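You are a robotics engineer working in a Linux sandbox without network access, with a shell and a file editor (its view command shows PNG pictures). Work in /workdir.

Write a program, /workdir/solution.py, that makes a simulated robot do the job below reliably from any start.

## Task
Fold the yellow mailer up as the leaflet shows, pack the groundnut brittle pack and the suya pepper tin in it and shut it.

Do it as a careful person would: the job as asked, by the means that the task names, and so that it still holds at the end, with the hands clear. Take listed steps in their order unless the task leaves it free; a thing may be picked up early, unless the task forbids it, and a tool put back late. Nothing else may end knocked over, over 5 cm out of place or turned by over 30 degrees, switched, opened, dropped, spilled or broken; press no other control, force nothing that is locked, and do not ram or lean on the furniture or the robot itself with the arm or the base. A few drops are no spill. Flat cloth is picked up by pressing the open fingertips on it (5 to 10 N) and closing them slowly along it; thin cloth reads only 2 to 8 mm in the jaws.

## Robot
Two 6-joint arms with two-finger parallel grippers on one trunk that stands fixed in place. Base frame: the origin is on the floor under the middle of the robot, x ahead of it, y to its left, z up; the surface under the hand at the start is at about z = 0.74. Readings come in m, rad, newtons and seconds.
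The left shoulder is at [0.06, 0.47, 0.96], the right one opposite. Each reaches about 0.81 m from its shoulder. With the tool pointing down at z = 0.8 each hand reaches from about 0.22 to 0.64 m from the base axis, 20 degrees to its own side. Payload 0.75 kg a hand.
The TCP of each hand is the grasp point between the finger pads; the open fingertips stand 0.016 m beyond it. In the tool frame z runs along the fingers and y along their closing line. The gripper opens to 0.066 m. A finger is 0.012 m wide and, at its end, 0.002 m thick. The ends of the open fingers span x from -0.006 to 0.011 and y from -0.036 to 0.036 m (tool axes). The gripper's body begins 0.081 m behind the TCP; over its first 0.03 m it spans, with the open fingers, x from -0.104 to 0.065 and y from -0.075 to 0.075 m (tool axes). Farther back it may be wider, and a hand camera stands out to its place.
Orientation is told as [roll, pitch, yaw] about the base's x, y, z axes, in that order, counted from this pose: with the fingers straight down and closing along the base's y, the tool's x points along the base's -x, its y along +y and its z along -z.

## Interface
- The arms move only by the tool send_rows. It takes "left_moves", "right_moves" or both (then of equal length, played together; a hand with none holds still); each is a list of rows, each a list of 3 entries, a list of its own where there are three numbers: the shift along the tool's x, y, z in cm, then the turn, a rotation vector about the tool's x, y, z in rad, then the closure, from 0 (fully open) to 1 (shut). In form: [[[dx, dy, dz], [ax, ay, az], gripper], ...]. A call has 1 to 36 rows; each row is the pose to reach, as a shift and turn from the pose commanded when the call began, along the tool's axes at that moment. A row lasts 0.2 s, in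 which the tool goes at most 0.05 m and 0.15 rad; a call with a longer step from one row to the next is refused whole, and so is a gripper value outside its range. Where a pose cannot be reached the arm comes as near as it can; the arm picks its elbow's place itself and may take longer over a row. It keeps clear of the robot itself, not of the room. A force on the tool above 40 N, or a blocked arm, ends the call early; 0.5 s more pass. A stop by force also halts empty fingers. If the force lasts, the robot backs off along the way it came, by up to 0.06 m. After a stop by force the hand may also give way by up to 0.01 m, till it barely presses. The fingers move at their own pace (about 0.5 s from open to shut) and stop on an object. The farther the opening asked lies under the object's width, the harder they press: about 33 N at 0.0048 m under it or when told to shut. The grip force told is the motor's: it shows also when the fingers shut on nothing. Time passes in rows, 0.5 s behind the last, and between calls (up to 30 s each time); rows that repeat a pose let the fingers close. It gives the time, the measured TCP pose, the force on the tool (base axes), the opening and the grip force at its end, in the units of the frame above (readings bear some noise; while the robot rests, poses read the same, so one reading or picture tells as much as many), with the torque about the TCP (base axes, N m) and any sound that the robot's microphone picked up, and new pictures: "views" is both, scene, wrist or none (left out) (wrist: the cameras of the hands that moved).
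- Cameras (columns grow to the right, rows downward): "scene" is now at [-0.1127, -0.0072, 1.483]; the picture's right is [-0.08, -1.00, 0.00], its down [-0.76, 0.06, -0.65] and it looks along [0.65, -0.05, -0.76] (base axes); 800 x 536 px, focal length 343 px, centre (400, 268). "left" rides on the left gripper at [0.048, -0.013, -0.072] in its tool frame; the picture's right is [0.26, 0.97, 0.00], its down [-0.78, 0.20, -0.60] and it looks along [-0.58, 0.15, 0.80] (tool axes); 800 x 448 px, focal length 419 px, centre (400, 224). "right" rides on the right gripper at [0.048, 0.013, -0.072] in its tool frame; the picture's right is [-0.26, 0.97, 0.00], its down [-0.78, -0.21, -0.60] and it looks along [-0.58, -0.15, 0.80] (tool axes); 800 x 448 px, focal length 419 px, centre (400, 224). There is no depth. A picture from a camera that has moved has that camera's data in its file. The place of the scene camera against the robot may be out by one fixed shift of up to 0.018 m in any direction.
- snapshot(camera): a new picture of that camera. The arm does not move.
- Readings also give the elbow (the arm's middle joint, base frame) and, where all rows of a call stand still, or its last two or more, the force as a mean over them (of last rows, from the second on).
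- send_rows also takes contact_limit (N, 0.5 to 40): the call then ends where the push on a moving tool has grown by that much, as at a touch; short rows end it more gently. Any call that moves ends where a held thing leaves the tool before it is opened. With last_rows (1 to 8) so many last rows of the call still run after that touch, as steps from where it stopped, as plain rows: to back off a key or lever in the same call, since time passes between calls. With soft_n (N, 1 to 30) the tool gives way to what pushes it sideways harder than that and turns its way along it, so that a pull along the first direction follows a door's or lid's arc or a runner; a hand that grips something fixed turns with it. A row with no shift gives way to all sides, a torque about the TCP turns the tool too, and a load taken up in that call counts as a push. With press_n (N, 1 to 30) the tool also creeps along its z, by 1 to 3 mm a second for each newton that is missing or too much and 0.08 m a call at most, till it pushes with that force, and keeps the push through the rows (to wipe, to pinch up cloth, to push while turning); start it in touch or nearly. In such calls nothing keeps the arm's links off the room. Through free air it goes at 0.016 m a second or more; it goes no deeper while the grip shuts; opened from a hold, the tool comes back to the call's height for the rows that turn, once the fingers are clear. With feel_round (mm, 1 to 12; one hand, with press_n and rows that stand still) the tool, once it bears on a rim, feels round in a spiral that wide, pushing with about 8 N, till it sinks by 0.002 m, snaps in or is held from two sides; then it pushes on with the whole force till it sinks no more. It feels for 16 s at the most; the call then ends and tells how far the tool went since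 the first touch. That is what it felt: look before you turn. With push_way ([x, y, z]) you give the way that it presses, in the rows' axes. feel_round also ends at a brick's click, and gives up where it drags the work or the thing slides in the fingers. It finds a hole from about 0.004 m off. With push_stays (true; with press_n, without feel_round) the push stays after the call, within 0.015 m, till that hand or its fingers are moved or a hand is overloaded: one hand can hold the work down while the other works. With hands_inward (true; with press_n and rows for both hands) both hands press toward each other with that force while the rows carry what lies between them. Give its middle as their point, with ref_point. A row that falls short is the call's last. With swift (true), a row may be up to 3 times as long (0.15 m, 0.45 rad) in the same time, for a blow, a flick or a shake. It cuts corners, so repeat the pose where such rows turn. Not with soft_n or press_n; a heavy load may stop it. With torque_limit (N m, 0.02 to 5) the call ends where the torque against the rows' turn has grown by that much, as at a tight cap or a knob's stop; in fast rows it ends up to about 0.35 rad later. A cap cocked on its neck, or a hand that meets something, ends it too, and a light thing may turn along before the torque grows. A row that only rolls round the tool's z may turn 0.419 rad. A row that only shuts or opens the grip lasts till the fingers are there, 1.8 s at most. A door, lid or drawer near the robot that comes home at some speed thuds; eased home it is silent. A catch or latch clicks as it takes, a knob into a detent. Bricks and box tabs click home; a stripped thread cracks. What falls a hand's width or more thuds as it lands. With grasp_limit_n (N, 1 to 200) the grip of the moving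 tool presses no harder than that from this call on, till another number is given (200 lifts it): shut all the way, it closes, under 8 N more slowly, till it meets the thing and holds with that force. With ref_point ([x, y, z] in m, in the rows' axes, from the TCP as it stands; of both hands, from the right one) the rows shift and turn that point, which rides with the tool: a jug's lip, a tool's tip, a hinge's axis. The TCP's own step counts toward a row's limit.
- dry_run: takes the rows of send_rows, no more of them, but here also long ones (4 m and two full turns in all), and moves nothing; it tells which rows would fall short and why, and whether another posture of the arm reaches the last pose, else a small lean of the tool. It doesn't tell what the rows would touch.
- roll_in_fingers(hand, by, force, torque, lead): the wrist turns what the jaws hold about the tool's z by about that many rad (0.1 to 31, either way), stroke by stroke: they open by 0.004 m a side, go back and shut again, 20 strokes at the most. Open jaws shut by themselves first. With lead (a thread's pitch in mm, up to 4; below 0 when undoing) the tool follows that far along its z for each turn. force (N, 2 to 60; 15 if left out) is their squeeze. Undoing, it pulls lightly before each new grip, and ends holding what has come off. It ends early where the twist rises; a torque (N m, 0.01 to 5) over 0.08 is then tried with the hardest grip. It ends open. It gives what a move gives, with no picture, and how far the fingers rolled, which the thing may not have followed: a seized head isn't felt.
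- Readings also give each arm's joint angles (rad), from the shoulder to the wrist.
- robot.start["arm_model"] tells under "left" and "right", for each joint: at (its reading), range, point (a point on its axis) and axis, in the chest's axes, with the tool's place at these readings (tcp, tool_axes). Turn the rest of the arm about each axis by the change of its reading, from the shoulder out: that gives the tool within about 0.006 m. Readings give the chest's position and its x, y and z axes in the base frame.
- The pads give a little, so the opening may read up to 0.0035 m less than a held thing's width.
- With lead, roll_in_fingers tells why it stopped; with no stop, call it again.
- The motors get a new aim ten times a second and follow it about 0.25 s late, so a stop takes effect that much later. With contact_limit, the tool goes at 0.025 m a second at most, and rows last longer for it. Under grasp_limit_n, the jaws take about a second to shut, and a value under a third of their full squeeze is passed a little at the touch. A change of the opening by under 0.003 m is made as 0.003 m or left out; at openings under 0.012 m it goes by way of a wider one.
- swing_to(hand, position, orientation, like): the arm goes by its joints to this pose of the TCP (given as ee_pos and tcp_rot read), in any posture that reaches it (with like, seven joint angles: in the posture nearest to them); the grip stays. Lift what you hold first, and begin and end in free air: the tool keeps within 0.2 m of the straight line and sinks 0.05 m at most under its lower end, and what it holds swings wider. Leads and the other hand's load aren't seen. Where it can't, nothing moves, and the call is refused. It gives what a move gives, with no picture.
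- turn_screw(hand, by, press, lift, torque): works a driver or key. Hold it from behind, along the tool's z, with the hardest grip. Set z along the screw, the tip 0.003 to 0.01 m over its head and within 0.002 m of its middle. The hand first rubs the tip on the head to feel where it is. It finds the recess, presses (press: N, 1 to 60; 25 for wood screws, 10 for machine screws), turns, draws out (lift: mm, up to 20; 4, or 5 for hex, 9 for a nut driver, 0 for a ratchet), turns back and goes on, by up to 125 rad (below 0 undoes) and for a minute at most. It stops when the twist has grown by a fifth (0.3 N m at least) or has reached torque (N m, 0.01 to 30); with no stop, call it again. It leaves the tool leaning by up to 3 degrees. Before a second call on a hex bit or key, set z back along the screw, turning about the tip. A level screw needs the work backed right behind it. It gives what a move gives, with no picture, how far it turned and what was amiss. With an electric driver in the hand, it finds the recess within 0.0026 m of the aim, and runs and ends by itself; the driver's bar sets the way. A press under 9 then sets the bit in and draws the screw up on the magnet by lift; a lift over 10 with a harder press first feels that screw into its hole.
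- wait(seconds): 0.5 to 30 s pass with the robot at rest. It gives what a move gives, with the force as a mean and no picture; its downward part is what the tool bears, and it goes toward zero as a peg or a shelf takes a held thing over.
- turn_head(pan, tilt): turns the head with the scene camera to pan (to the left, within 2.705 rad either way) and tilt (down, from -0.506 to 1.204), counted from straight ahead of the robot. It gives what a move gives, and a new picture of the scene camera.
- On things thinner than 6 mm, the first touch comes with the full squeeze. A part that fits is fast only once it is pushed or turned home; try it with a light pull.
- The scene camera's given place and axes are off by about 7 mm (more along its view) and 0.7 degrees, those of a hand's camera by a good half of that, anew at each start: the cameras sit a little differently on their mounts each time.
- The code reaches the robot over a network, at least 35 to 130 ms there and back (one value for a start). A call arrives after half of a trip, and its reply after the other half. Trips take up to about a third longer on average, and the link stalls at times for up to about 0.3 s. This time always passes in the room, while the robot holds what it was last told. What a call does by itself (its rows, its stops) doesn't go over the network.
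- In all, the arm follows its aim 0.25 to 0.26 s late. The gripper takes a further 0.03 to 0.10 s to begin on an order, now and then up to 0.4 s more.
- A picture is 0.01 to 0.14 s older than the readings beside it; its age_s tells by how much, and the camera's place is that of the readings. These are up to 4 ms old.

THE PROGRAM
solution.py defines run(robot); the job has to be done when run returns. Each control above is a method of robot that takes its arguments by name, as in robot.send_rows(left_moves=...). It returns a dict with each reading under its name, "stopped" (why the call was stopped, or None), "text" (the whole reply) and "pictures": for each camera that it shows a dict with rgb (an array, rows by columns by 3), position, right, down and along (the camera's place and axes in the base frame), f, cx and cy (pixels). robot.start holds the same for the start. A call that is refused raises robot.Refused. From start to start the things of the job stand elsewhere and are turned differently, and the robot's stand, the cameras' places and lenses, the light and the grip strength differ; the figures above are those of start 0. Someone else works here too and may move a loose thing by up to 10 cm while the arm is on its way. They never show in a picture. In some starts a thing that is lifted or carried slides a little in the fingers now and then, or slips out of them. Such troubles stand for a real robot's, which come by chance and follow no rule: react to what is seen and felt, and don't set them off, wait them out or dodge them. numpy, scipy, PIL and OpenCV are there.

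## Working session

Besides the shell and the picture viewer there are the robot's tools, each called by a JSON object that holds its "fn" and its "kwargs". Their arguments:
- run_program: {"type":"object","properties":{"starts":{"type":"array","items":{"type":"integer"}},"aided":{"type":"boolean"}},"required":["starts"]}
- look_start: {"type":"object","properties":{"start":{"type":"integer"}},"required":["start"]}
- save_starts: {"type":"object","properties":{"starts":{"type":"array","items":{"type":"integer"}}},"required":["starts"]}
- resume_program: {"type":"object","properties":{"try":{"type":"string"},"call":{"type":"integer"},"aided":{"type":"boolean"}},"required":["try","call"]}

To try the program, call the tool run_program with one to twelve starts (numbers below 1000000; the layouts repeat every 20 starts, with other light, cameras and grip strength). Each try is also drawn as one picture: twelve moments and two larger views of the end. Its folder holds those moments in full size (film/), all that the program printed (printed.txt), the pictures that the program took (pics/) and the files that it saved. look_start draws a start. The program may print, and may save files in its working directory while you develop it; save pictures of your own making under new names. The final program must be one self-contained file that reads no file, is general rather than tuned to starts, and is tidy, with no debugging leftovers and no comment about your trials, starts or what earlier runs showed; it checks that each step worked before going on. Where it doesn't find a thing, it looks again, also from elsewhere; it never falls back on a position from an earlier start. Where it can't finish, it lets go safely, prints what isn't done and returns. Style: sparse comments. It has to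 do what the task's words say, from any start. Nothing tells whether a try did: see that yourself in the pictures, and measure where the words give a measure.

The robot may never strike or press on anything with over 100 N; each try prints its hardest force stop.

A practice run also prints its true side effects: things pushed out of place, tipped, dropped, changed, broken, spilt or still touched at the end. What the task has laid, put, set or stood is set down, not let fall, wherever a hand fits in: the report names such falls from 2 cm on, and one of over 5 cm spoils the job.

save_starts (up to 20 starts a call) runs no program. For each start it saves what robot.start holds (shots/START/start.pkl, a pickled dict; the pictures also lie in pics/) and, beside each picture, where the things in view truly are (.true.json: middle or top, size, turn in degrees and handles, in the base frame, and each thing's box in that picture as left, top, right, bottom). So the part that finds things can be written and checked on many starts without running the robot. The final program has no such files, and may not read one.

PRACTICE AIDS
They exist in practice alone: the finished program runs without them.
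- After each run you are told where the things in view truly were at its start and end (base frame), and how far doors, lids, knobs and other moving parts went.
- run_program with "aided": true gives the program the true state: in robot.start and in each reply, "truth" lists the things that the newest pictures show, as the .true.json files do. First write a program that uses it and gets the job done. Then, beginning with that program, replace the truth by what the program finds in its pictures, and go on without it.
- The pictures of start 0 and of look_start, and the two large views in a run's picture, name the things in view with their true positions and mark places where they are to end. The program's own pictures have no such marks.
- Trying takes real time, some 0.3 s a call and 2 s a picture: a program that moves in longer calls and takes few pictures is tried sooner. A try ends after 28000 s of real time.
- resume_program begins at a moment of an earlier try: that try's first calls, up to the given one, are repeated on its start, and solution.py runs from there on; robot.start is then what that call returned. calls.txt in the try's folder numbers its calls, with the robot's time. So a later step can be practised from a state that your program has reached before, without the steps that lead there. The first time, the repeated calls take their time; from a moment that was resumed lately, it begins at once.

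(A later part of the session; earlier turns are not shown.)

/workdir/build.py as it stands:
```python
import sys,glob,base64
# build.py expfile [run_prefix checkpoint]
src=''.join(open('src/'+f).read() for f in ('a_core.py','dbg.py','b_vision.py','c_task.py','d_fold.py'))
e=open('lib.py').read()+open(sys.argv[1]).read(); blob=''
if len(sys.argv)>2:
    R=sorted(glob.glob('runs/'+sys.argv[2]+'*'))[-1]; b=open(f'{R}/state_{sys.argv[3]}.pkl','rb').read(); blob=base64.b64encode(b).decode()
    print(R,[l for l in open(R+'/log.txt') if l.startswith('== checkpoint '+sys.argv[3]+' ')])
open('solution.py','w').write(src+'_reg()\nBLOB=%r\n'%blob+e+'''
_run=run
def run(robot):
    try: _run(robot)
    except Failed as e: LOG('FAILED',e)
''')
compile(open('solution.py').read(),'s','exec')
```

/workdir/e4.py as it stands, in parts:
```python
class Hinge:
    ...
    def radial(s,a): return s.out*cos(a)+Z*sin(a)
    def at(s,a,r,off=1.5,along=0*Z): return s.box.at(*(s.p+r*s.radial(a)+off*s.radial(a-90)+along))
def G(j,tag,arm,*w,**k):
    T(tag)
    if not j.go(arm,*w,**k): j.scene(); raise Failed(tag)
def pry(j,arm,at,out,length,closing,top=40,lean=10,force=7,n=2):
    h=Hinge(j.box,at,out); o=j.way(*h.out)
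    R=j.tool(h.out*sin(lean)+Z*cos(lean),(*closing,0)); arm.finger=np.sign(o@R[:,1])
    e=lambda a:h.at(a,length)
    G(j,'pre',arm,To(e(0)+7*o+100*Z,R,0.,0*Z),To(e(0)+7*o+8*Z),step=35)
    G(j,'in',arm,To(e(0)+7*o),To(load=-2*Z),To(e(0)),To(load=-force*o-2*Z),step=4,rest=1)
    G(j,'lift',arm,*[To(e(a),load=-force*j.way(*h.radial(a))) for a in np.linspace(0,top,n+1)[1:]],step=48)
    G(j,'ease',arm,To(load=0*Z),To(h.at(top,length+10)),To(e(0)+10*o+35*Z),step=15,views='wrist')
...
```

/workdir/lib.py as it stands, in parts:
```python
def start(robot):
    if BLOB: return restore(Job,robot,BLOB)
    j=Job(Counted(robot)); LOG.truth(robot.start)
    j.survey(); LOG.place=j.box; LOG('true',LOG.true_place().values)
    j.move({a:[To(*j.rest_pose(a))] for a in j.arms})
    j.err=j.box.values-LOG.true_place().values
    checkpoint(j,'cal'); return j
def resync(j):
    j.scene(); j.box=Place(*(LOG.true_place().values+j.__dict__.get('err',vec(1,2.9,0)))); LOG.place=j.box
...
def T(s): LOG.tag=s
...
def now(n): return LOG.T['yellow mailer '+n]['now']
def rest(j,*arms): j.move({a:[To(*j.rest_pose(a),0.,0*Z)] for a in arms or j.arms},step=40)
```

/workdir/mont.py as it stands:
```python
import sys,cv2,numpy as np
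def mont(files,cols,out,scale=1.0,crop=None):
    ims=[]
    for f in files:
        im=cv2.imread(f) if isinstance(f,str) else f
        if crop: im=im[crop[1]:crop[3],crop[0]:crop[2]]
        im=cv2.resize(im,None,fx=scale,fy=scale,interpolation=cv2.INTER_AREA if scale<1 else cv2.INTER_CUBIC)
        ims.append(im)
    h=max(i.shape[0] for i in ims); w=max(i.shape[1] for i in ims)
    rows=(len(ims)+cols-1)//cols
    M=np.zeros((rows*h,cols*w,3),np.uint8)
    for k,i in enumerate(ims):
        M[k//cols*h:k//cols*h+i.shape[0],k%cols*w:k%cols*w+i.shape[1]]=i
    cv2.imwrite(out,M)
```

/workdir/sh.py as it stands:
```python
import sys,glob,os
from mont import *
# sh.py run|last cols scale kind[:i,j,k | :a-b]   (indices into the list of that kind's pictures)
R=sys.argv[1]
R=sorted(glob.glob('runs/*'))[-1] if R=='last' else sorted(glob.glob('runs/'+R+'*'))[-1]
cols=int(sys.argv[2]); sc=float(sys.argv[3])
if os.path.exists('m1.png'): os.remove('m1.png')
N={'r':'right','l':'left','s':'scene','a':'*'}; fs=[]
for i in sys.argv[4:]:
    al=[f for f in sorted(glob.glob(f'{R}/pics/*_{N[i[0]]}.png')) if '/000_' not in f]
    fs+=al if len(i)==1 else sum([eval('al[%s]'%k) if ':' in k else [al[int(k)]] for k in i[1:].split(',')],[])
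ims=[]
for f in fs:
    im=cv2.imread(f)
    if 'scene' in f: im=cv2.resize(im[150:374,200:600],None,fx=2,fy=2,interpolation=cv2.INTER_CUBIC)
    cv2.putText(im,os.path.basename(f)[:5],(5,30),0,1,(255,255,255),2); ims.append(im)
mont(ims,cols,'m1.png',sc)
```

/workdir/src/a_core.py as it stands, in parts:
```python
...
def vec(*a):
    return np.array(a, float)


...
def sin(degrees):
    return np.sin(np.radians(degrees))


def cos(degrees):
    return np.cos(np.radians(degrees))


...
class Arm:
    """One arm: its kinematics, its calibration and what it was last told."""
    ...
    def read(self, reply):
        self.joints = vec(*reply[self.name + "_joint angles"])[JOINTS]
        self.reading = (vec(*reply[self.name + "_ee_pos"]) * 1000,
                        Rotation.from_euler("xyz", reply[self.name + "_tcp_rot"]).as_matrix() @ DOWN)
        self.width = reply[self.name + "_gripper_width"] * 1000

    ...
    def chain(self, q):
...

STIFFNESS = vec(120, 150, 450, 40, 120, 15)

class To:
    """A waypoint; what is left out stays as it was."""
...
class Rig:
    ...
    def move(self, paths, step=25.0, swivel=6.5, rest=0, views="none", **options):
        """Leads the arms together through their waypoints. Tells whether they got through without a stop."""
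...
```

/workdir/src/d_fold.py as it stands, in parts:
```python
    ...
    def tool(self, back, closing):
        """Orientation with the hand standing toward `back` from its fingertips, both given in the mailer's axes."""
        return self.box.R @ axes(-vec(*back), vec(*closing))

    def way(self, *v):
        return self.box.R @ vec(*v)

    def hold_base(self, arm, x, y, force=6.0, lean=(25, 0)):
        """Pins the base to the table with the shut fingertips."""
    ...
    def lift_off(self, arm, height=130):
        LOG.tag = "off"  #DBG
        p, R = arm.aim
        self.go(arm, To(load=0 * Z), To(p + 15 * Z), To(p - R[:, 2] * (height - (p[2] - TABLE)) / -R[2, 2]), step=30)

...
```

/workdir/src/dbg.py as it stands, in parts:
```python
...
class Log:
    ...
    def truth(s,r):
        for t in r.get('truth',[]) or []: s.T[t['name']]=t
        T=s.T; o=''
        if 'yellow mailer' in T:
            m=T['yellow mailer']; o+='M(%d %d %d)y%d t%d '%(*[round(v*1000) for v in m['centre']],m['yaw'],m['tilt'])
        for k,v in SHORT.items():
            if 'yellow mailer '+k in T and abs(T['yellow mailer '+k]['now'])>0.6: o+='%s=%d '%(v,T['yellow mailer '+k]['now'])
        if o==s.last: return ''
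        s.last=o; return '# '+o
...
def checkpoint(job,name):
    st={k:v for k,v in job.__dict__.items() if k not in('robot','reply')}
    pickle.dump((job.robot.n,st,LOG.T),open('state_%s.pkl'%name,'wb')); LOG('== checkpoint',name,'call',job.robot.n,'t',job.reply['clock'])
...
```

{"fn": "resume_program", "kwargs": {"try": "runs/019_start12", "call": 16, "aided": true}}

```text
start 12: the program crashed; ended at 81 s after 16 calls; force stops 0; side effects: parcel is still touched; parcel right front ear is still touched; picture: runs/020_start12/film.png
truly, at the start (base frame, m): yellow mailer middle [0.306, 0.016, 0.741], turned -81.0 degrees; groundnut brittle pack middle [0.485, -0.273, 0.749], turned -5.0 degrees; yellow mailer inside top [0.309, 0.016, 0.743], turned -81.0 degrees; suya pepper tin middle [0.513, 0.244, 0.749], turned 33.0 degrees; yellow mailer left back ear middle [0.375, 0.15, 0.741], turned to 0.0 degrees (shut 90.0, open 0.0); yellow mailer left lid wing middle [0.467, 0.155, 0.741], turned to 0.0 degrees (shut 90.0, open 0.0); yellow mailer right outer wall middle [0.327, -0.113, 0.741], turned to -0.0 degrees (shut 90.0, open 0.0); yellow mailer left outer wall middle [0.284, 0.145, 0.741], turned to -0.0 degrees (shut 90.0, open 0.0); yellow mailer right wall top middle [0.333, -0.149, 0.741], turned to 0.0 degrees (shut 90.0, open 0.0); yellow mailer back wall middle [0.396, 0.031, 0.741], turned to -0.0 degrees (shut 90.0, open 0.0); yellow mailer left wall top middle [0.278, 0.18, 0.741], turned to 0.0 degrees (shut 90.0, open 0.0); yellow mailer right inner wall middle [0.339, -0.184, 0.741], turned to 0.0 degrees (shut 90.0, open 0.0); yellow mailer right back ear middle [0.414, -0.089, 0.741], turned to 0.0 degrees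 (shut 90.0, open 0.0); yellow mailer lid middle [0.485, 0.045, 0.741], turned to -0.0 degrees (shut 90.0, open 0.0); yellow mailer left inner wall middle [0.273, 0.215, 0.741], turned to 0.0 degrees (shut 90.0, open 0.0); yellow mailer right front ear middle [0.236, -0.119, 0.741], turned to -0.0 degrees (shut 90.0, open 0.0)
truly, at the end (base frame, m): yellow mailer middle [0.346, -0.006, 0.741], turned -91.0 degrees; groundnut brittle pack middle [0.485, -0.273, 0.749], turned -5.0 degrees; yellow mailer inside top [0.35, -0.006, 0.743], turned -91.0 degrees; suya pepper tin middle [0.513, 0.244, 0.749], turned 33.0 degrees; yellow mailer right outer wall middle [0.344, -0.137, 0.742], turned to 0.0 degrees (shut 90.0, open 0.0); yellow mailer right front ear middle [0.254, -0.092, 0.767], turned to 107.1 degrees (shut 90.0, open 0.0); yellow mailer left outer wall middle [0.347, 0.125, 0.742], turned to 0.0 degrees (shut 90.0, open 0.0); yellow mailer front wall middle [0.254, -0.005, 0.742], turned to 0.3 degrees (shut 90.0, open 0.0); yellow mailer right wall top middle [0.344, -0.173, 0.742], turned to 0.1 degrees (shut 90.0, open 0.0); yellow mailer left front ear middle [0.257, 0.116, 0.742], turned to 0.0 degrees (shut 90.0, open 0.0); yellow mailer back wall middle [0.437, -0.007, 0.742], turned to 0.0 degrees (shut 90.0, open 0.0); yellow mailer right inner wall middle [0.343, -0.208, 0.742], turned to -0.0 degrees (shut 90.0, open 0.0); yellow mailer left wall top middle [0.347, 0.161, 0.742], turned to 0.1 degrees (shut 90.0, open 0.0); yellow mailer right back ear middle [0.434, -0.128, 0.742], turned to 0.0 degrees (shut 90.0, open 0.0); yellow mailer left back ear middle [0.437, 0.114, 0.742], turned to 0.0 degrees (shut 90.0, open 0.0); yellow mailer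 left inner wall middle [0.348, 0.196, 0.742], turned to -0.0 degrees (shut 90.0, open 0.0)
truly, parts that move: yellow mailer left back ear turns from 90 (shut) to 0 (open) degrees: 0 at the start, 0 to 0 on the way, 0 at the end; yellow mailer left lid wing turns from 90 (shut) to 0 (open) degrees: 0 at the start, 0 to 0 on the way, 0 at the end; yellow mailer right outer wall turns from 90 (shut) to 0 (open) degrees: -0 at the start, -0 to -0 on the way, 0 at the end; yellow mailer left outer wall turns from 90 (shut) to 0 (open) degrees: -0 at the start, -0 to -0 on the way, 0 at the end; yellow mailer right wall top turns from 90 (shut) to 0 (open) degrees: 0 at the start, 0 to 0.1 on the way, 0.1 at the end; yellow mailer back wall turns from 90 (shut) to 0 (open) degrees: -0 at the start, -0 to -0 on the way, 0 at the end; yellow mailer left wall top turns from 90 (shut) to 0 (open) degrees: 0 at the start, 0 to 0.1 on the way, 0.1 at the end; yellow mailer right inner wall turns from 90 (shut) to 0 (open) degrees: 0 at the start, 0 to 0 on the way, -0 at the end
Traceback (most recent call last):
  File "solution.py", line 765, in run
    try: _run(robot)
         ~~~~^^^^^^^
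  File "solution.py", line 758, in run
    spatula(j,R,-1); resync(j); checkpoint(j,'fup')
    ~~~~~~~^^^^^^^^
  File "solution.py", line 745, in spatula
    G(j,'out',arm,*[To(at(a,82),R(a)) for a in np.linspace(top,35,4)[1:]],To(at(35,82)+j.way(*back)*25+j.way(15*s,0,-8)),To(at(30,170)),To(at(30,175)+60*Z),step=15,swivel=10,views='both')
    ~^^^^^^^^^^^^^^^^^^^^^^^^^^^^^^^^^^^^^^^^^^^^^^^^^^^^^^^^^^^^^^^^^^^^^^^^^^^^^^^^^^^^^^^^^^^^^^^^^^^^^^^^^^^^^^^^^^^^^^^^^^^^^^^^^^^^^^^^^^^^^^^^^^^^^^^^^^^^^^^^^^^^^^^^^^^^^^^^^^^^^^
  File "solution.py", line 724, in G
    if not j.go(arm,*w,**k): j.scene(); raise Failed(tag)
           ~~~~^^^^^^^^^^^^
  File "solution.py", line 233, in go
    return self.move({arm: waypoints}, **options)
           ~~~~~~~~~^^^^^^^^^^^^^^^^^^^^^^^^^^^^^
  File "solution.py", line 218, in move
    self.take(self.robot.send_rows(**moves, **options))
              ~~~~~~~~~~~~~~~~~~~~^^^^^^^^^^^^^^^^^^^^
  File "solution.py", line 284, in g
    r=f(**kw); s.n+=1; LOG.n=s.n-1; return r
Refused: row 1 steps farther than a row can; nothing moved
```

```bash
cd /workdir && ./lg
```

```text
17 over |L p(-34 -16 13) e(1 -1 1) F(-5 -4 3) w0   # M(345 -5 742)y-91 t0 
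18 hold |L p(-33 -16 5) e(3 -1 0) F(-7 -4 20) w0   # M(345 -6 741)y-91 t0 
19 snap 
20 pre |R p(157 -87 7) e(1 -1 -1) F(-2 1 3) w66   
21 in |R p(149 -86 -0) e(0 0 -0) F(9 -1 5) w66   
22 lift |R p(134 -89 33) e(-3 -3 -2) F(1 -1 -6) w66   # M(345 -6 741)y-91 t0 rfe=7 
23 ease |R p(159 -87 34) e(0 -1 -1) F(-5 3 -4) w66   
24 pre |R p(159 -87 8) e(3 -1 -0) F(-1 1 2) w66   
25 in |R p(148 -87 0) e(-1 -1 0) F(7 -2 4) w66   
26 lift |R p(136 -87 31) e(-1 -1 -4) F(2 1 -6) w66   # M(345 -6 741)y-91 t0 rfe=41 
27 ease |R p(159 -87 35) e(0 -1 -0) F(-6 4 -3) w66   # M(345 -6 741)y-91 t0 rfe=16 
28 tilt |R p(160 -89 6) e(-0 1 0) F(3 -3 3) w66   
29 under |R p(108 -103 4) e(2 1 -1) F(4 -2 3) w66   # M(345 -6 741)y-91 t0 rfe=29 
30 up |R p(87 -93 28) e(1 2 -2) F(5 -4 3) w66   # M(346 -6 741)y-91 t0 rfe=107 
31 up2 |R p(81 -58 47) e(-1 0 -1) F(3 -5 5) w66   
Traceback (most recent call last):
  File "solution.py", line 765, in run
    try: _run(robot)
         ~~~~^^^^^^^
  File "solution.py", line 758, in run
    spatula(j,R,-1); resync(j); checkpoint(j,'fup')
    ~~~~~~~^^^^^^^^
  File "solution.py", line 745, in spatula
    G(j,'out',arm,*[To(at(a,82),R(a)) for a in np.linspace(top,35,4)[1:]],To(at(35,82)+j.way(*back)*25+j.way(15*s,0,-8)),To(at(30,170)),To(at(30,175)+60*Z),step=15,swivel=10,views='both')
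```

```bash
cd /workdir && python3 sh.py last 2 0.8 r-3,-2 s-3,-2
```

```text
(no output)
```

View /workdir/m1.png

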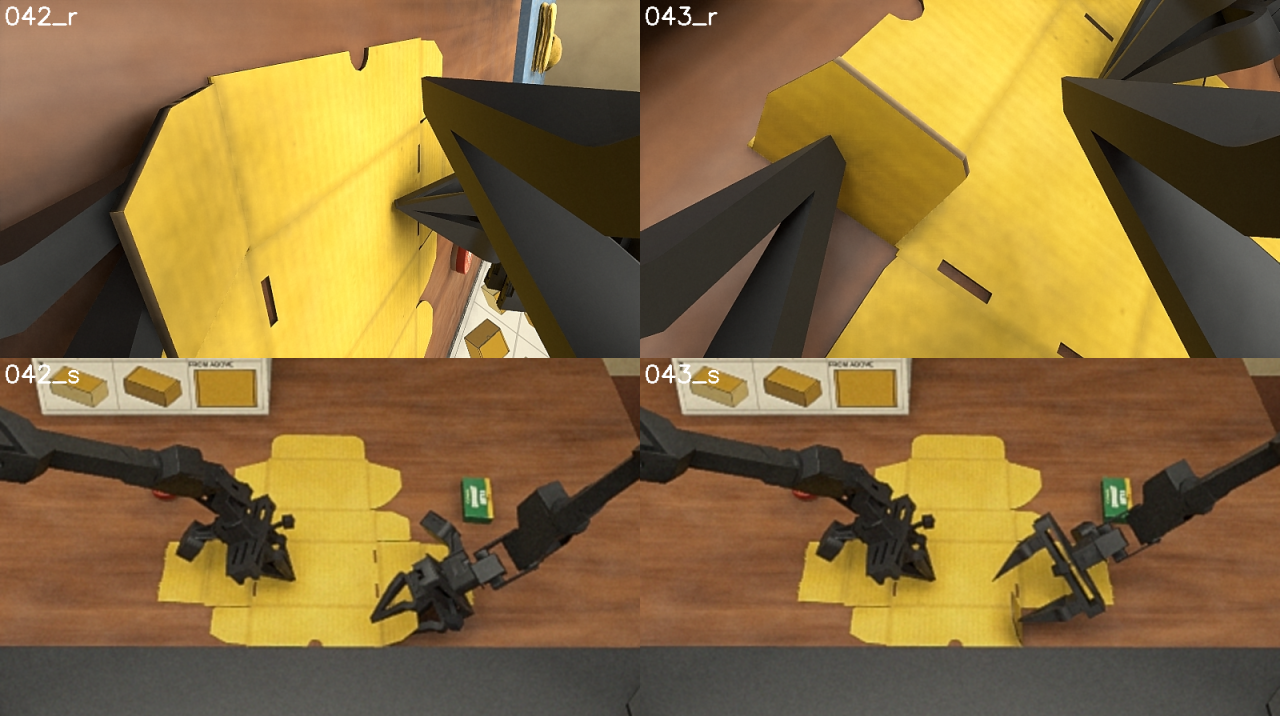

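```bash
cd /workdir && python3 - <<'E'
s=open('src/dbg.py').read()
s=s.replace("o+='%s=%d '%(v,T['yellow mailer '+k]['now'])","o+='%s=%.0f '%(v,T['yellow mailer '+k]['now'])")
open('src/dbg.py','w').write(s)
E
cat p1.py > e4.py; cat >> e4.py <<'E'
def run(robot):
    j=start(robot); L,R=j.arms; arm=R; s=1; w=-1
    j.hold_base(L,-35,-15,force=8,lean=(30,10)); resync(j)
    for i in range(3):
        pry(j,arm,(95*s,86*w),(s,0),53.8,(-1,0))
        if now('right front ear')>8: break
    h=Hinge(j.box,(0,59*w),(0,w)); back=vec(s*sin(58)*cos(16*(w<0)),sin(58)*sin(16*(w<0)),cos(58))
    Q=lambda a:j.tool(back,s*h.radial(a+90))
    G(j,'tilt',arm,To(j.box.at(162*s,90*w,35),Q(0)),To(j.box.at(160*s,90*w,6)),step=25)
    G(j,'under',arm,To(j.box.at(140*s,95*w,5)),To(j.box.at(106*s,104*w,4.5)),step=10,views='both')
    checkpoint(j,'under')
    for x,z in ((101,4),(97,4),(93,4),(88,4),(82,4.5),(80,10),(80,18),(80,26)):
        G(j,'x%d z%d'%(x,z),arm,To(j.box.at(x,-106+z*z/90,z)),step=5,rest=2,views='both')
    checkpoint(j,'up')
E
python3 build.py e4.py 019 drag
```

```text
runs/019_start12 ['== checkpoint drag call 16 t 49.7\n']
```

{"fn": "resume_program", "kwargs": {"try": "runs/019_start12", "call": 16, "aided": true}}

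```text
start 12: the program ran to its end; ended at 80 s after 17 calls; force stops 0; side effects: parcel is still touched; parcel right front ear is still touched; picture: runs/021_start12/film.png
truly, at the start (base frame, m): yellow mailer middle [0.306, 0.016, 0.741], turned -81.0 degrees; groundnut brittle pack middle [0.485, -0.273, 0.749], turned -5.0 degrees; yellow mailer inside top [0.309, 0.016, 0.743], turned -81.0 degrees; suya pepper tin middle [0.513, 0.244, 0.749], turned 33.0 degrees; yellow mailer left back ear middle [0.375, 0.15, 0.741], turned to 0.0 degrees (shut 90.0, open 0.0); yellow mailer left lid wing middle [0.467, 0.155, 0.741], turned to 0.0 degrees (shut 90.0, open 0.0); yellow mailer right outer wall middle [0.327, -0.113, 0.741], turned to -0.0 degrees (shut 90.0, open 0.0); yellow mailer left outer wall middle [0.284, 0.145, 0.741], turned to -0.0 degrees (shut 90.0, open 0.0); yellow mailer right wall top middle [0.333, -0.149, 0.741], turned to 0.0 degrees (shut 90.0, open 0.0); yellow mailer back wall middle [0.396, 0.031, 0.741], turned to -0.0 degrees (shut 90.0, open 0.0); yellow mailer left wall top middle [0.278, 0.18, 0.741], turned to 0.0 degrees (shut 90.0, open 0.0); yellow mailer right inner wall middle [0.339, -0.184, 0.741], turned to 0.0 degrees (shut 90.0, open 0.0); yellow mailer right back ear middle [0.414, -0.089, 0.741], turned to 0.0 degrees (shut 90.0, open 0.0); yellow mailer lid middle [0.485, 0.045, 0.741], turned to -0.0 degrees (shut 90.0, open 0.0); yellow mailer left inner wall middle [0.273, 0.215, 0.741], turned to 0.0 degrees (shut 90.0, open 0.0); yellow mailer right front ear middle [0.236, -0.119, 0.741], turned to -0.0 degrees (shut 90.0, open 0.0)
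truly, at the end (base frame, m): yellow mailer middle [0.347, -0.007, 0.745], turned -91.0 degrees; groundnut brittle pack middle [0.485, -0.273, 0.749], turned -5.0 degrees; yellow mailer inside top [0.351, -0.007, 0.746], turned -91.0 degrees; suya pepper tin middle [0.513, 0.244, 0.749], turned 33.0 degrees; yellow mailer right front ear middle [0.26, -0.12, 0.772], turned to 36.9 degrees (shut 90.0, open 0.0); yellow mailer front wall middle [0.257, -0.005, 0.753], turned to 14.7 degrees (shut 90.0, open 0.0); yellow mailer left outer wall middle [0.349, 0.124, 0.741], turned to 1.9 degrees (shut 90.0, open 0.0); yellow mailer left front ear middle [0.259, 0.116, 0.749], turned to 0.7 degrees (shut 90.0, open 0.0); yellow mailer back wall middle [0.438, -0.008, 0.745], turned to 0.0 degrees (shut 90.0, open 0.0); yellow mailer right outer wall middle [0.345, -0.138, 0.749], turned to 0.0 degrees (shut 90.0, open 0.0); yellow mailer left wall top middle [0.349, 0.16, 0.742], turned to 0.1 degrees (shut 90.0, open 0.0); yellow mailer left back ear middle [0.439, 0.113, 0.742], turned to 1.7 degrees (shut 90.0, open 0.0); yellow mailer left inner wall middle [0.35, 0.195, 0.742], turned to -0.0 degrees (shut 90.0, open 0.0); yellow mailer right inner wall middle [0.344, -0.209, 0.751], turned to -0.0 degrees (shut 90.0, open 0.0); yellow mailer right back ear middle [0.435, -0.129, 0.749], turned to 0.0 degrees (shut 90.0, open 0.0); yellow mailer lid middle [0.528, -0.009, 0.745], turned to 0.0 degrees (shut 90.0, open 0.0)
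truly, parts that move: yellow mailer left back ear turns from 90 (shut) to 0 (open) degrees: 0 at the start, 0 to 1.7 on the way, 1.7 at the end; yellow mailer left lid wing turns from 90 (shut) to 0 (open) degrees: 0 at the start, 0 to 0 on the way, 0 at the end; yellow mailer right outer wall turns from 90 (shut) to 0 (open) degrees: -0 at the start, -0 to -0 on the way, 0 at the end; yellow mailer left outer wall turns from 90 (shut) to 0 (open) degrees: -0 at the start, -0 to 1.9 on the way, 1.9 at the end; yellow mailer right wall top turns from 90 (shut) to 0 (open) degrees: 0 at the start, 0 to 0.1 on the way, 0.1 at the end; yellow mailer back wall turns from 90 (shut) to 0 (open) degrees: -0 at the start, -0 to -0 on the way, 0 at the end; yellow mailer left wall top turns from 90 (shut) to 0 (open) degrees: 0 at the start, 0 to 0.1 on the way, 0.1 at the end; yellow mailer right inner wall turns from 90 (shut) to 0 (open) degrees: 0 at the start, 0 to 0 on the way, -0 at the end
```

```bash
cd /workdir && ./lg | tail -14
```

```text
22 lift |R p(139 -87 32) e(2 -1 -3) F(4 -0 -5) w66   # M(345 -6 741)y-91 t0 rfe=37 
23 ease |R p(159 -87 35) e(-0 -1 -0) F(-5 3 -4) w66   # M(345 -6 741)y-91 t0 rfe=13 
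24 tilt |R p(161 -89 5) e(1 1 -1) F(1 -2 3) w66   
25 under |R p(106 -103 3) e(0 1 -1) F(4 -3 4) w66   # M(346 -6 741)y-91 t0 rfe=29 
== checkpoint under call 25 t 69.5
26 x101 z4 |R p(103 -105 2) e(2 1 -2) F(5 -2 3) w66   # M(346 -6 741)y-91 t0 F=1 rfe=30 
27 x97 z4 |R p(100 -105 1) e(3 1 -3) F(5 -3 3) w66   # M(346 -6 741)y-91 t0 F=2 rfe=30 
28 x93 z4 |R p(98 -104 1) e(5 2 -3) F(7 -3 2) w66   # M(346 -6 741)y-91 t0 F=3 rfe=31 
29 x88 z4 |R p(95 -104 1) e(7 2 -3) F(10 -2 4) w66   # M(346 -6 741)y-91 t0 F=5 rfe=32 
30 x82 z4 |R p(91 -103 0) e(9 2 -4) F(15 -4 6) w66   # M(346 -6 741)y-91 t0 F=8 rfe=34 
31 x80 z10 |R p(90 -104 1) e(10 1 -9) F(12 -1 -7) w66   # M(346 -6 741)y-91 t0 F=8 rfe=35 
32 x80 z18 |R p(90 -103 5) e(10 -0 -13) F(6 1 -15) w66   # M(346 -6 742)y-91 t0 F=12 rfe=37 
33 x80 z26 |R p(91 -102 11) e(11 -3 -15) F(7 -1 -16) w66   # M(347 -7 745)y-91 t2 F=15 lfe=1 rfe=37 lbe=2 lo=2 
== checkpoint up call 33 t 80.0
```

```bash
cd /workdir && cat > stiff2.py <<'E'
import glob,pickle,numpy as np
exec(open('src/a_core.py').read())
st=pickle.load(open('shots/12/start.pkl','rb'))
A={n:Arm(n,st) for n in('left','right')}
rows=[]
for f in glob.glob('runs/0[12]*/rec.txt'):
    if f.startswith('runs/014') or f.startswith('runs/018'): continue
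    for l in open(f):
        w=l.split(); v=np.array(w[1:],float); a=A[w[0]]
        q,qc,F,Tq,load,lean,qa=v[:6],v[6:12],v[12:15],v[15:18],v[18:21],v[21:27],v[27:33]
        p,R,pts,sp=a.chain(q)
        tau=np.cross(sp,p-pts)@F/1000+sp@Tq
        lever=lambda j,c: np.cross(sp[j],c-pts[j])[2]/1000
        rows.append((qc-q,tau,[[1,lever(j,pts[4]),lever(j,p),lever(j,pts[2]),lever(j,p-R[:,2]*100)] for j in range(6)]))
D=np.array([r[0] for r in rows]);Tu=np.array([r[1] for r in rows]);L=np.array([r[2] for r in rows])
print(len(D))
for j in range(6):
    Xm=np.c_[Tu[:,j],L[:,j,[1,2,3]]] if j in(1,2) else np.c_[Tu[:,j],L[:,j,[2]]] if j else Tu[:,[j]]
    ok=np.ones(len(D),bool)
    for it in range(4):
        c=np.linalg.lstsq(Xm[ok],D[ok,j],rcond=1e-4)[0]; r=D[:,j]-Xm@c; ok=np.abs(r)<3*r[ok].std()
    print(j,'K %.1f'%(-1/c[0]),np.round(c[1:],4),'res %.4f'%r[ok].std(),'tau sd %.2f'%Tu[:,j].std(),ok.mean())
E
python3 stiff2.py
```

```text
148
0 K 78.8 [] res 0.0054 tau sd 0.97 1.0
1 K 235.5 [-0.0254  0.1169 -0.1335] res 0.0074 tau sd 3.78 0.972972972972973
2 K 293.4 [-0.0116  0.0403  0.    ] res 0.0048 tau sd 2.21 0.9594594594594594
3 K 67.3 [0.021] res 0.0050 tau sd 0.55 1.0
4 K 361.6 [0.0376] res 0.0068 tau sd 1.30 0.9797297297297297
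5 K 44.4 [91.087] res 0.0067 tau sd 0.07 1.0
```

```bash
cd /workdir && cat >> stiff2.py <<'E'
import cv2
im=np.full((640,1200,3),255,np.uint8)
sag=lambda j: [0,.042*L[:,1,1],.033*L[:,2,1],.05*L[:,3,2],.012*L[:,4,2],0][j]
for j in range(6):
    d=D[:,j]-sag(j); t=Tu[:,j]; ox,oy=200+400*(j%3),160+320*(j//3); sx=180/np.abs(t).max(); sy=140/np.abs(d).max()
    cv2.line(im,(ox-190,oy),(ox+190,oy),(200,200,200));cv2.line(im,(ox,oy-150),(ox,oy+150),(200,200,200))
    for a,b in zip(t,d): cv2.circle(im,(int(ox+a*sx),int(oy-b*sy)),2,(200,0,0),-1)
    cv2.putText(im,'j%d tau%.2f d%.3f'%(j,np.abs(t).max(),np.abs(d).max()),(ox-190,oy-140),0,.5,(0,0,0))
cv2.imwrite('m1.png',im)
E
python3 stiff2.py >/dev/null
```

```text
(no output)
```

View /workdir/m1.png

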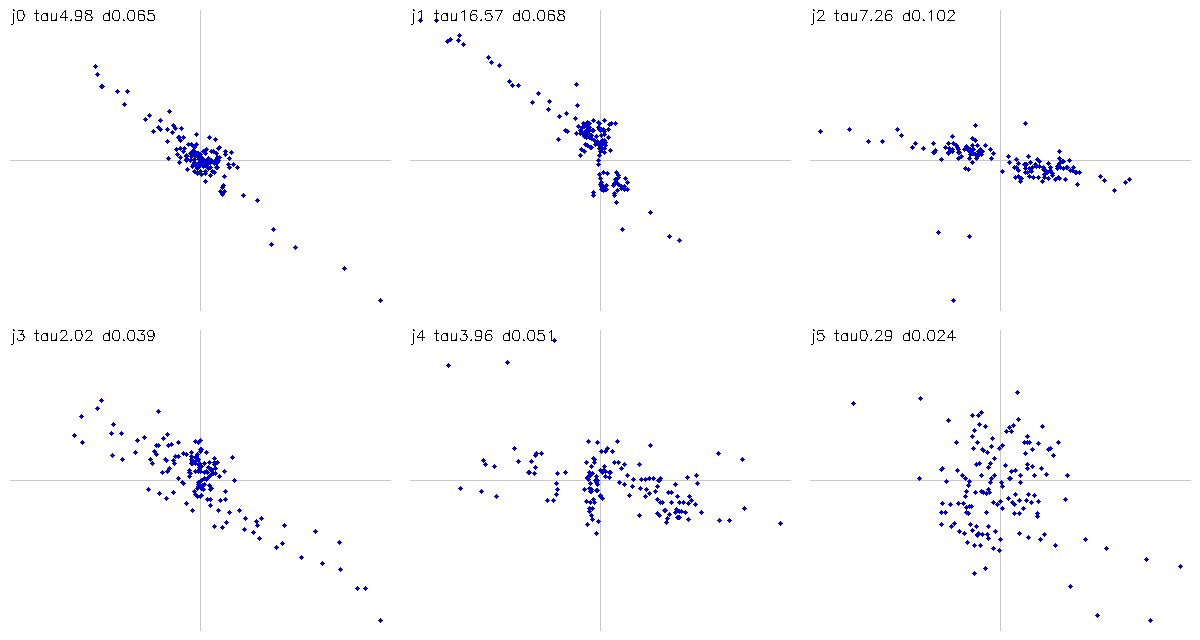

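```bash
cd /workdir && sed -i 's/STIFFNESS = vec(120, 150, 450, 40, 120, 15)/STIFFNESS = vec(80, 280, 350, 55, 80, 14)/' src/a_core.py
python3 - <<'E'
s=open('/workdir/p1.py').read()
s=s.replace("force=7,n=2","force=6,n=2").replace("To(load=-2*Z),To(e(0)),To(load=-force*o-2*Z)","To(load=-3*Z),To(e(0)),To(load=-force*o-3*Z)")
open('/workdir/p1.py','w').write(s)
E
cat p1.py > e4.py; cat >> e4.py <<'E'
def run(robot):
    j=start(robot); L,R=j.arms; arm=R; s=1; w=-1
    j.hold_base(L,10,-35,force=20,lean=(32,15)); resync(j)
    for i in range(3):
        pry(j,arm,(95*s,86*w),(s,0),53.8,(-1,0))
        if now('right front ear')>8: break
    h=Hinge(j.box,(0,59*w),(0,w)); back=vec(s*sin(58)*cos(16*(w<0)),sin(58)*sin(16*(w<0)),cos(58))
    Q=lambda a:j.tool(back,s*h.radial(a+90))
    G(j,'tilt',arm,To(j.box.at(162*s,90*w,35),Q(0)),To(j.box.at(160*s,90*w,6)),step=25)
    G(j,'under',arm,To(j.box.at(140*s,97*w,5)),To(j.box.at(104*s,108*w,5)),step=10,views='both')
    checkpoint(j,'under')
    at=lambda a,x,r=50:h.at(a,r,1.5,x*s*X)
    n=lambda a:j.way(*h.radial(a+90))
    G(j,'wedge',arm,To(j.box.at(96,-109,4.5),load=4*Z-j.way(5,0,0)),To(j.box.at(88,-109,7),load=7*Z-j.way(8,0,0)),step=5,rest=2,views='both')
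    for a in (15,30,45,60):
        T('a%d'%a); j.move({arm:[To(at(a,84),Q(a),load=8*n(a)-j.way(4,0,0))],L:[To(load=-20*Z-j.way(0,5*sin(a),0))]},step=8,rest=2,views='both')
    G(j,'out',arm,To(at(40,84),Q(40),load=0*Z),To(at(22,86),Q(22)),To(at(20,100)+j.way(*back)*30),To(at(20,175)+10*Z),To(at(20,175)+60*Z),step=15,views='both')
    j.lift_off(L); rest(j); resync(j); checkpoint(j,'fup')
    j.hold_base(L,5,48,force=20,lean=(25,22)); resync(j)
    h=Hinge(j.box,(24,-59),(0,-1)); arm.finger=0
    R0=j.tool((sin(12),-sin(4),1),(-1,0,0)); R1=j.tool((sin(15),-sin(15),1),(-1,0,0)); n=lambda a:j.way(*h.radial(a+90))
    G(j,'pre',arm,To(j.box.at(24,-140,120),R0,1.),To(j.box.at(24,-140,14)),step=25)
    for a,r,off in ((60,44,12),(85,48,8),(105,52,5),(125,54,4),(145,54,3),(160,54,2),(175,54,1.5)):
        T('o%d'%a); j.move({arm:[To(h.at(a,r,off),R1 if a>70 else R0,load=8*n(a))],L:[To(load=-20*Z-j.way(0,5*sin(a),0))]},step=10,rest=2,views='both')
    G(j,'release',arm,To(h.at(150,54),load=0*Z),*[To(h.at(a,54,6)) for a in (130,110,90,70)],To(h.at(70,64+40)),step=15,views='wrist')
    j.lift_off(L); rest(j); resync(j); checkpoint(j,'front')
E
python3 build.py e4.py 019 drag
```

```text
runs/019_start12 ['== checkpoint drag call 16 t 49.7\n']
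```

{"fn": "resume_program", "kwargs": {"try": "runs/019_start12", "call": 16, "aided": true}}

```text
start 12: the program ran to its end; ended at 104 s after 23 calls; force stops 0; side effects: parcel is still touched; picture: runs/022_start12/film.png
truly, at the start (base frame, m): yellow mailer middle [0.306, 0.016, 0.741], turned -81.0 degrees; groundnut brittle pack middle [0.485, -0.273, 0.749], turned -5.0 degrees; yellow mailer inside top [0.309, 0.016, 0.743], turned -81.0 degrees; suya pepper tin middle [0.513, 0.244, 0.749], turned 33.0 degrees; yellow mailer left back ear middle [0.375, 0.15, 0.741], turned to 0.0 degrees (shut 90.0, open 0.0); yellow mailer left lid wing middle [0.467, 0.155, 0.741], turned to 0.0 degrees (shut 90.0, open 0.0); yellow mailer right outer wall middle [0.327, -0.113, 0.741], turned to -0.0 degrees (shut 90.0, open 0.0); yellow mailer left outer wall middle [0.284, 0.145, 0.741], turned to -0.0 degrees (shut 90.0, open 0.0); yellow mailer right wall top middle [0.333, -0.149, 0.741], turned to 0.0 degrees (shut 90.0, open 0.0); yellow mailer back wall middle [0.396, 0.031, 0.741], turned to -0.0 degrees (shut 90.0, open 0.0); yellow mailer left wall top middle [0.278, 0.18, 0.741], turned to 0.0 degrees (shut 90.0, open 0.0); yellow mailer right inner wall middle [0.339, -0.184, 0.741], turned to 0.0 degrees (shut 90.0, open 0.0); yellow mailer right back ear middle [0.414, -0.089, 0.741], turned to 0.0 degrees (shut 90.0, open 0.0); yellow mailer lid middle [0.485, 0.045, 0.741], turned to -0.0 degrees (shut 90.0, open 0.0); yellow mailer left inner wall middle [0.273, 0.215, 0.741], turned to 0.0 degrees (shut 90.0, open 0.0); yellow mailer right front ear middle [0.236, -0.119, 0.741], turned to -0.0 degrees (shut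 90.0, open 0.0)
truly, at the end (base frame, m): yellow mailer middle [0.346, -0.007, 0.741], turned -91.0 degrees; groundnut brittle pack middle [0.485, -0.273, 0.749], turned -5.0 degrees; yellow mailer inside top [0.35, -0.007, 0.743], turned -91.0 degrees; suya pepper tin middle [0.513, 0.244, 0.749], turned 33.0 degrees; yellow mailer back wall middle [0.438, -0.008, 0.741], turned to 0.0 degrees (shut 90.0, open 0.0); yellow mailer front wall middle [0.261, -0.005, 0.76], turned to 34.8 degrees (shut 90.0, open 0.0); yellow mailer left back ear middle [0.439, 0.113, 0.742], turned to 0.0 degrees (shut 90.0, open 0.0); yellow mailer lid middle [0.528, -0.01, 0.741], turned to -0.0 degrees (shut 90.0, open 0.0); yellow mailer right back ear middle [0.435, -0.129, 0.742], turned to 0.0 degrees (shut 90.0, open 0.0); yellow mailer left outer wall middle [0.349, 0.124, 0.742], turned to 0.0 degrees (shut 90.0, open 0.0); yellow mailer right outer wall middle [0.344, -0.138, 0.742], turned to 0.0 degrees (shut 90.0, open 0.0); yellow mailer left front ear middle [0.264, 0.116, 0.759], turned to 0.0 degrees (shut 90.0, open 0.0); yellow mailer left lid wing middle [0.53, 0.101, 0.742], turned to 0.0 degrees (shut 90.0, open 0.0); yellow mailer left wall top middle [0.349, 0.16, 0.742], turned to 0.1 degrees (shut 90.0, open 0.0); yellow mailer right lid wing middle [0.526, -0.121, 0.742], turned to 0.0 degrees (shut 90.0, open 0.0); yellow mailer left inner wall middle [0.35, 0.196, 0.742], turned to -0.0 degrees (shut 90.0, open 0.0)
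truly, parts that move: yellow mailer left back ear turns from 90 (shut) to 0 (open) degrees: 0 at the start, 0 to 0 on the way, 0 at the end; yellow mailer left lid wing turns from 90 (shut) to 0 (open) degrees: 0 at the start, 0 to 0 on the way, 0 at the end; yellow mailer right outer wall turns from 90 (shut) to 0 (open) degrees: -0 at the start, -0 to -0 on the way, 0 at the end; yellow mailer left outer wall turns from 90 (shut) to 0 (open) degrees: -0 at the start, -0 to 0.1 on the way, 0 at the end; yellow mailer right wall top turns from 90 (shut) to 0 (open) degrees: 0 at the start, 0 to 0.1 on the way, 0.1 at the end; yellow mailer back wall turns from 90 (shut) to 0 (open) degrees: -0 at the start, -0 to -0 on the way, 0 at the end; yellow mailer left wall top turns from 90 (shut) to 0 (open) degrees: 0 at the start, 0 to 0.1 on the way, 0.1 at the end; yellow mailer right inner wall turns from 90 (shut) to 0 (open) degrees: 0 at the start, 0 to 0 on the way, -0 at the end
```

```bash
cd /workdir && ./lg
```

```text
17 over |L p(11 -37 12) e(1 -2 0) F(-6 -4 3) w0   # M(345 -5 742)y-91 t0 
18 hold |L p(12 -35 5) e(2 -0 1) F(-5 -3 24) w0   # M(345 -6 741)y-91 t0 
19 snap 
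20 pre |R p(157 -87 7) e(1 -1 -1) F(-2 1 3) w66   
21 in |R p(150 -86 -1) e(1 -0 -1) F(8 -2 3) w66   
22 lift |R p(137 -86 33) e(0 -0 -2) F(3 0 -4) w66   # M(345 -6 741)y-91 t0 rfe=38 
23 ease |R p(159 -88 35) e(0 -2 -0) F(-5 3 -3) w66   # M(345 -6 741)y-91 t0 rfe=14 
24 tilt |R p(161 -90 5) e(1 0 -1) F(3 -3 4) w66   
25 under |R p(106 -107 4) e(2 1 -1) F(5 -2 3) w66   # M(345 -6 741)y-91 t0 rfe=29 
== checkpoint under call 25 t 70.3
26 wedge |R p(92 -107 6) e(4 2 -1) F(15 -2 -5) w66   # M(345 -6 741)y-91 t0 F=13 rfe=36 
27 a15 |R p(87 -106 12) e(3 2 -1) F(11 -5 -4) w66 |L p(10 -34 5) e(1 1 1) F(-7 -3 27) w0   # M(346 -5 741)y-91 t0 F=20 rfe=32 
28 a30 |R p(86 -100 24) e(2 3 -1) F(7 -4 -12) w66 |L p(10 -35 5) e(1 -0 0) F(-9 -4 26) w0   # M(346 -5 741)y-91 t0 F=36 rfe=29 
29 a45 |R p(85 -88 36) e(1 7 0) F(4 -4 -10) w66 |L p(10 -35 5) e(1 0 0) F(-5 2 26) w0   # M(346 -5 741)y-91 t0 F=56 rfe=25 
30 a60 |R p(82 -78 48) e(-2 7 4) F(5 -9 2) w66 |L p(10 -35 5) e(1 0 1) F(-6 0 26) w0   # M(346 -5 741)y-91 t0 F=73 rfe=19 
31 out |R p(175 -107 75) e(0 -1 -2) F(-3 3 -6) w66   # M(346 -5 741)y-91 t0 F=35 rfe=16 
32 off |L p(-70 5 131) e(-1 1 1) F(6 7 -3) w0   # M(346 -6 741)y-91 t0 F=35 rfe=16 
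33 move |L p(-335 -24 192) e(0 1 2) F(4 6 1) w66 |R p(325 -11 191) e(-0 2 1) F(-3 5 -2) w66   
34 snap 
== checkpoint fup call 34 t 91.8
35 over |L p(3 49 11) e(-2 1 -1) F(-8 -9 2) w0   
36 hold |L p(6 50 5) e(1 2 0) F(4 6 23) w0   # M(346 -7 741)y-91 t0 F=35 rfe=16 
37 snap 
38 pre |R p(23 -139 41) e(-1 1 27) F(-2 0 3) w0  DECK right 0 right hand out of reach, approached as far as the arm can: row 18 (row 18: the arm would meet the robot's body; short by 0.005 m and 0.0 rad) 
39 snap 
FAILED pre
```

```bash
cd /workdir && cat p1.py > e4.py; cat >> e4.py <<'E'
def run(robot):
    j=start(robot); L,R=j.arms; arm=R; s=1; w=-1
    h=Hinge(j.box,(0,59*w),(0,w)); back=vec(s*sin(58)*cos(16*(w<0)),sin(58)*sin(16*(w<0)),cos(58))
    Q=lambda a:j.tool(back,s*h.radial(a+90))
    at=lambda a,x,r=50:h.at(a,r,1.5,x*s*X)
    n=lambda a:j.way(*h.radial(a+90))
    G(j,'wedge',arm,To(j.box.at(96,-109,4.5),load=4*Z-j.way(5,0,0)),To(j.box.at(88,-109,7),load=7*Z-j.way(8,0,0)),To(at(15,84),Q(15),load=7*n(15)-j.way(4,0,0)),step=5,rest=1,views='both')
    for aa in ((30,45,60),(75,90)):
        T('a%d'%aa[-1]); j.move({arm:[To(at(a,82),Q(a),load=4*n(a)-j.way(2,0,0)) for a in aa],L:[To(load=-20*Z-j.way(0,3*sin(a),0)) for a in aa]},step=8,rest=1,views='both')
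    G(j,'out',arm,To(at(70,82),Q(70),load=0*Z),To(at(50,82),Q(50)),To(at(33,86),Q(40)),To(at(28,100)+j.way(*back)*30),To(at(28,175)+10*Z),To(at(28,175)+60*Z),step=15,views='both')
    j.lift_off(L); rest(j); resync(j); checkpoint(j,'fup')
    j.hold_base(L,0,48,force=15,lean=(25,22)); resync(j)
    h=Hinge(j.box,(24,-59),(0,-1)); arm.finger=0
    R0=j.tool((sin(12),-sin(2),1),(-1,0,0)); R1=j.tool((sin(15),-sin(15),1),(-1,0,0)); n=lambda a:j.way(*h.radial(a+90))
    G(j,'pre',arm,To(j.box.at(24,-122,120),R0,1.),To(j.box.at(24,-122,32)),step=25)
    for a,r,off in ((85,48,8),(105,52,5),(125,54,4),(145,54,3),(160,54,2),(175,54,1.5)):
        T('o%d'%a); j.move({arm:[To(h.at(a,r,off),R1 if a>90 else R0,load=4*n(a))],L:[To(load=-15*Z-j.way(0,3*sin(a),0))]},step=10,rest=2,views='both')
    G(j,'press',arm,To(load=-15*Z),step=10,rest=2,views='both')
    G(j,'release',arm,To(h.at(150,54),load=0*Z),*[To(h.at(a,54,6)) for a in (130,110,90,70)],To(h.at(70,64+40)),step=15,views='wrist')
    j.lift_off(L); rest(j); resync(j); checkpoint(j,'front')
E
python3 build.py e4.py 022 under
```

```text
runs/022_start12 ['== checkpoint under call 25 t 70.3\n']
```

{"fn": "resume_program", "kwargs": {"try": "runs/022_start12", "call": 25, "aided": true}}

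```text
start 12: the program ran to its end; ended at 126 s after 22 calls; force stops 1, the hardest at 40 N; side effects: none; picture: runs/023_start12/film.png
truly, at the start (base frame, m): yellow mailer middle [0.306, 0.016, 0.741], turned -81.0 degrees; groundnut brittle pack middle [0.485, -0.273, 0.749], turned -5.0 degrees; yellow mailer inside top [0.309, 0.016, 0.743], turned -81.0 degrees; suya pepper tin middle [0.513, 0.244, 0.749], turned 33.0 degrees; yellow mailer left back ear middle [0.375, 0.15, 0.741], turned to 0.0 degrees (shut 90.0, open 0.0); yellow mailer left lid wing middle [0.467, 0.155, 0.741], turned to 0.0 degrees (shut 90.0, open 0.0); yellow mailer right outer wall middle [0.327, -0.113, 0.741], turned to -0.0 degrees (shut 90.0, open 0.0); yellow mailer left outer wall middle [0.284, 0.145, 0.741], turned to -0.0 degrees (shut 90.0, open 0.0); yellow mailer right wall top middle [0.333, -0.149, 0.741], turned to 0.0 degrees (shut 90.0, open 0.0); yellow mailer back wall middle [0.396, 0.031, 0.741], turned to -0.0 degrees (shut 90.0, open 0.0); yellow mailer left wall top middle [0.278, 0.18, 0.741], turned to 0.0 degrees (shut 90.0, open 0.0); yellow mailer right inner wall middle [0.339, -0.184, 0.741], turned to 0.0 degrees (shut 90.0, open 0.0); yellow mailer right back ear middle [0.414, -0.089, 0.741], turned to 0.0 degrees (shut 90.0, open 0.0); yellow mailer lid middle [0.485, 0.045, 0.741], turned to -0.0 degrees (shut 90.0, open 0.0); yellow mailer left inner wall middle [0.273, 0.215, 0.741], turned to 0.0 degrees (shut 90.0, open 0.0); yellow mailer right front ear middle [0.236, -0.119, 0.741], turned to -0.0 degrees (shut 90.0, open 0.0)
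truly, at the end (base frame, m): yellow mailer middle [0.399, -0.006, 0.741], turned -89.0 degrees; groundnut brittle pack middle [0.485, -0.273, 0.749], turned -5.0 degrees; yellow mailer inside top [0.403, -0.006, 0.743], turned -89.0 degrees; suya pepper tin middle [0.513, 0.244, 0.749], turned 33.0 degrees; yellow mailer right inner wall middle [0.401, -0.208, 0.742], turned to -0.0 degrees (shut 90.0, open 0.0); yellow mailer left inner wall middle [0.396, 0.196, 0.742], turned to -0.0 degrees (shut 90.0, open 0.0); yellow mailer right front ear middle [0.332, -0.127, 0.772], turned to 9.5 degrees (shut 90.0, open 0.0); yellow mailer right wall top middle [0.4, -0.173, 0.742], turned to 0.7 degrees (shut 90.0, open 0.0); yellow mailer left wall top middle [0.397, 0.161, 0.742], turned to 0.2 degrees (shut 90.0, open 0.0); yellow mailer left front ear middle [0.325, 0.115, 0.77], turned to -0.6 degrees (shut 90.0, open 0.0); yellow mailer right outer wall middle [0.4, -0.137, 0.742], turned to 0.0 degrees (shut 90.0, open 0.0); yellow mailer left outer wall middle [0.397, 0.125, 0.742], turned to 0.0 degrees (shut 90.0, open 0.0); yellow mailer right back ear middle [0.49, -0.126, 0.742], turned to 0.0 degrees (shut 90.0, open 0.0); yellow mailer left back ear middle [0.487, 0.117, 0.742], turned to 1.3 degrees (shut 90.0, open 0.0); yellow mailer front wall middle [0.326, -0.006, 0.771], turned to 65.1 degrees (shut 90.0, open 0.0); yellow mailer right lid wing middle [0.582, -0.115, 0.742], turned to 0.0 degrees (shut 90.0, open 0.0)
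truly, parts that move: yellow mailer left back ear turns from 90 (shut) to 0 (open) degrees: 0 at the start, 0 to 1.3 on the way, 1.3 at the end; yellow mailer left lid wing turns from 90 (shut) to 0 (open) degrees: 0 at the start, 0 to 1.1 on the way, 1.1 at the end; yellow mailer right outer wall turns from 90 (shut) to 0 (open) degrees: -0 at the start, -4.6 to 0.1 on the way, 0 at the end; yellow mailer left outer wall turns from 90 (shut) to 0 (open) degrees: -0 at the start, -0 to 1.1 on the way, 0 at the end; yellow mailer right wall top turns from 90 (shut) to 0 (open) degrees: 0 at the start, 0 to 3.5 on the way, 0.7 at the end; yellow mailer back wall turns from 90 (shut) to 0 (open) degrees: -0 at the start, -0 to 0.3 on the way, -0 at the end; yellow mailer left wall top turns from 90 (shut) to 0 (open) degrees: 0 at the start, 0 to 0.2 on the way, 0.2 at the end; yellow mailer right inner wall turns from 90 (shut) to 0 (open) degrees: 0 at the start, 0 to 0 on the way, -0 at the end
```

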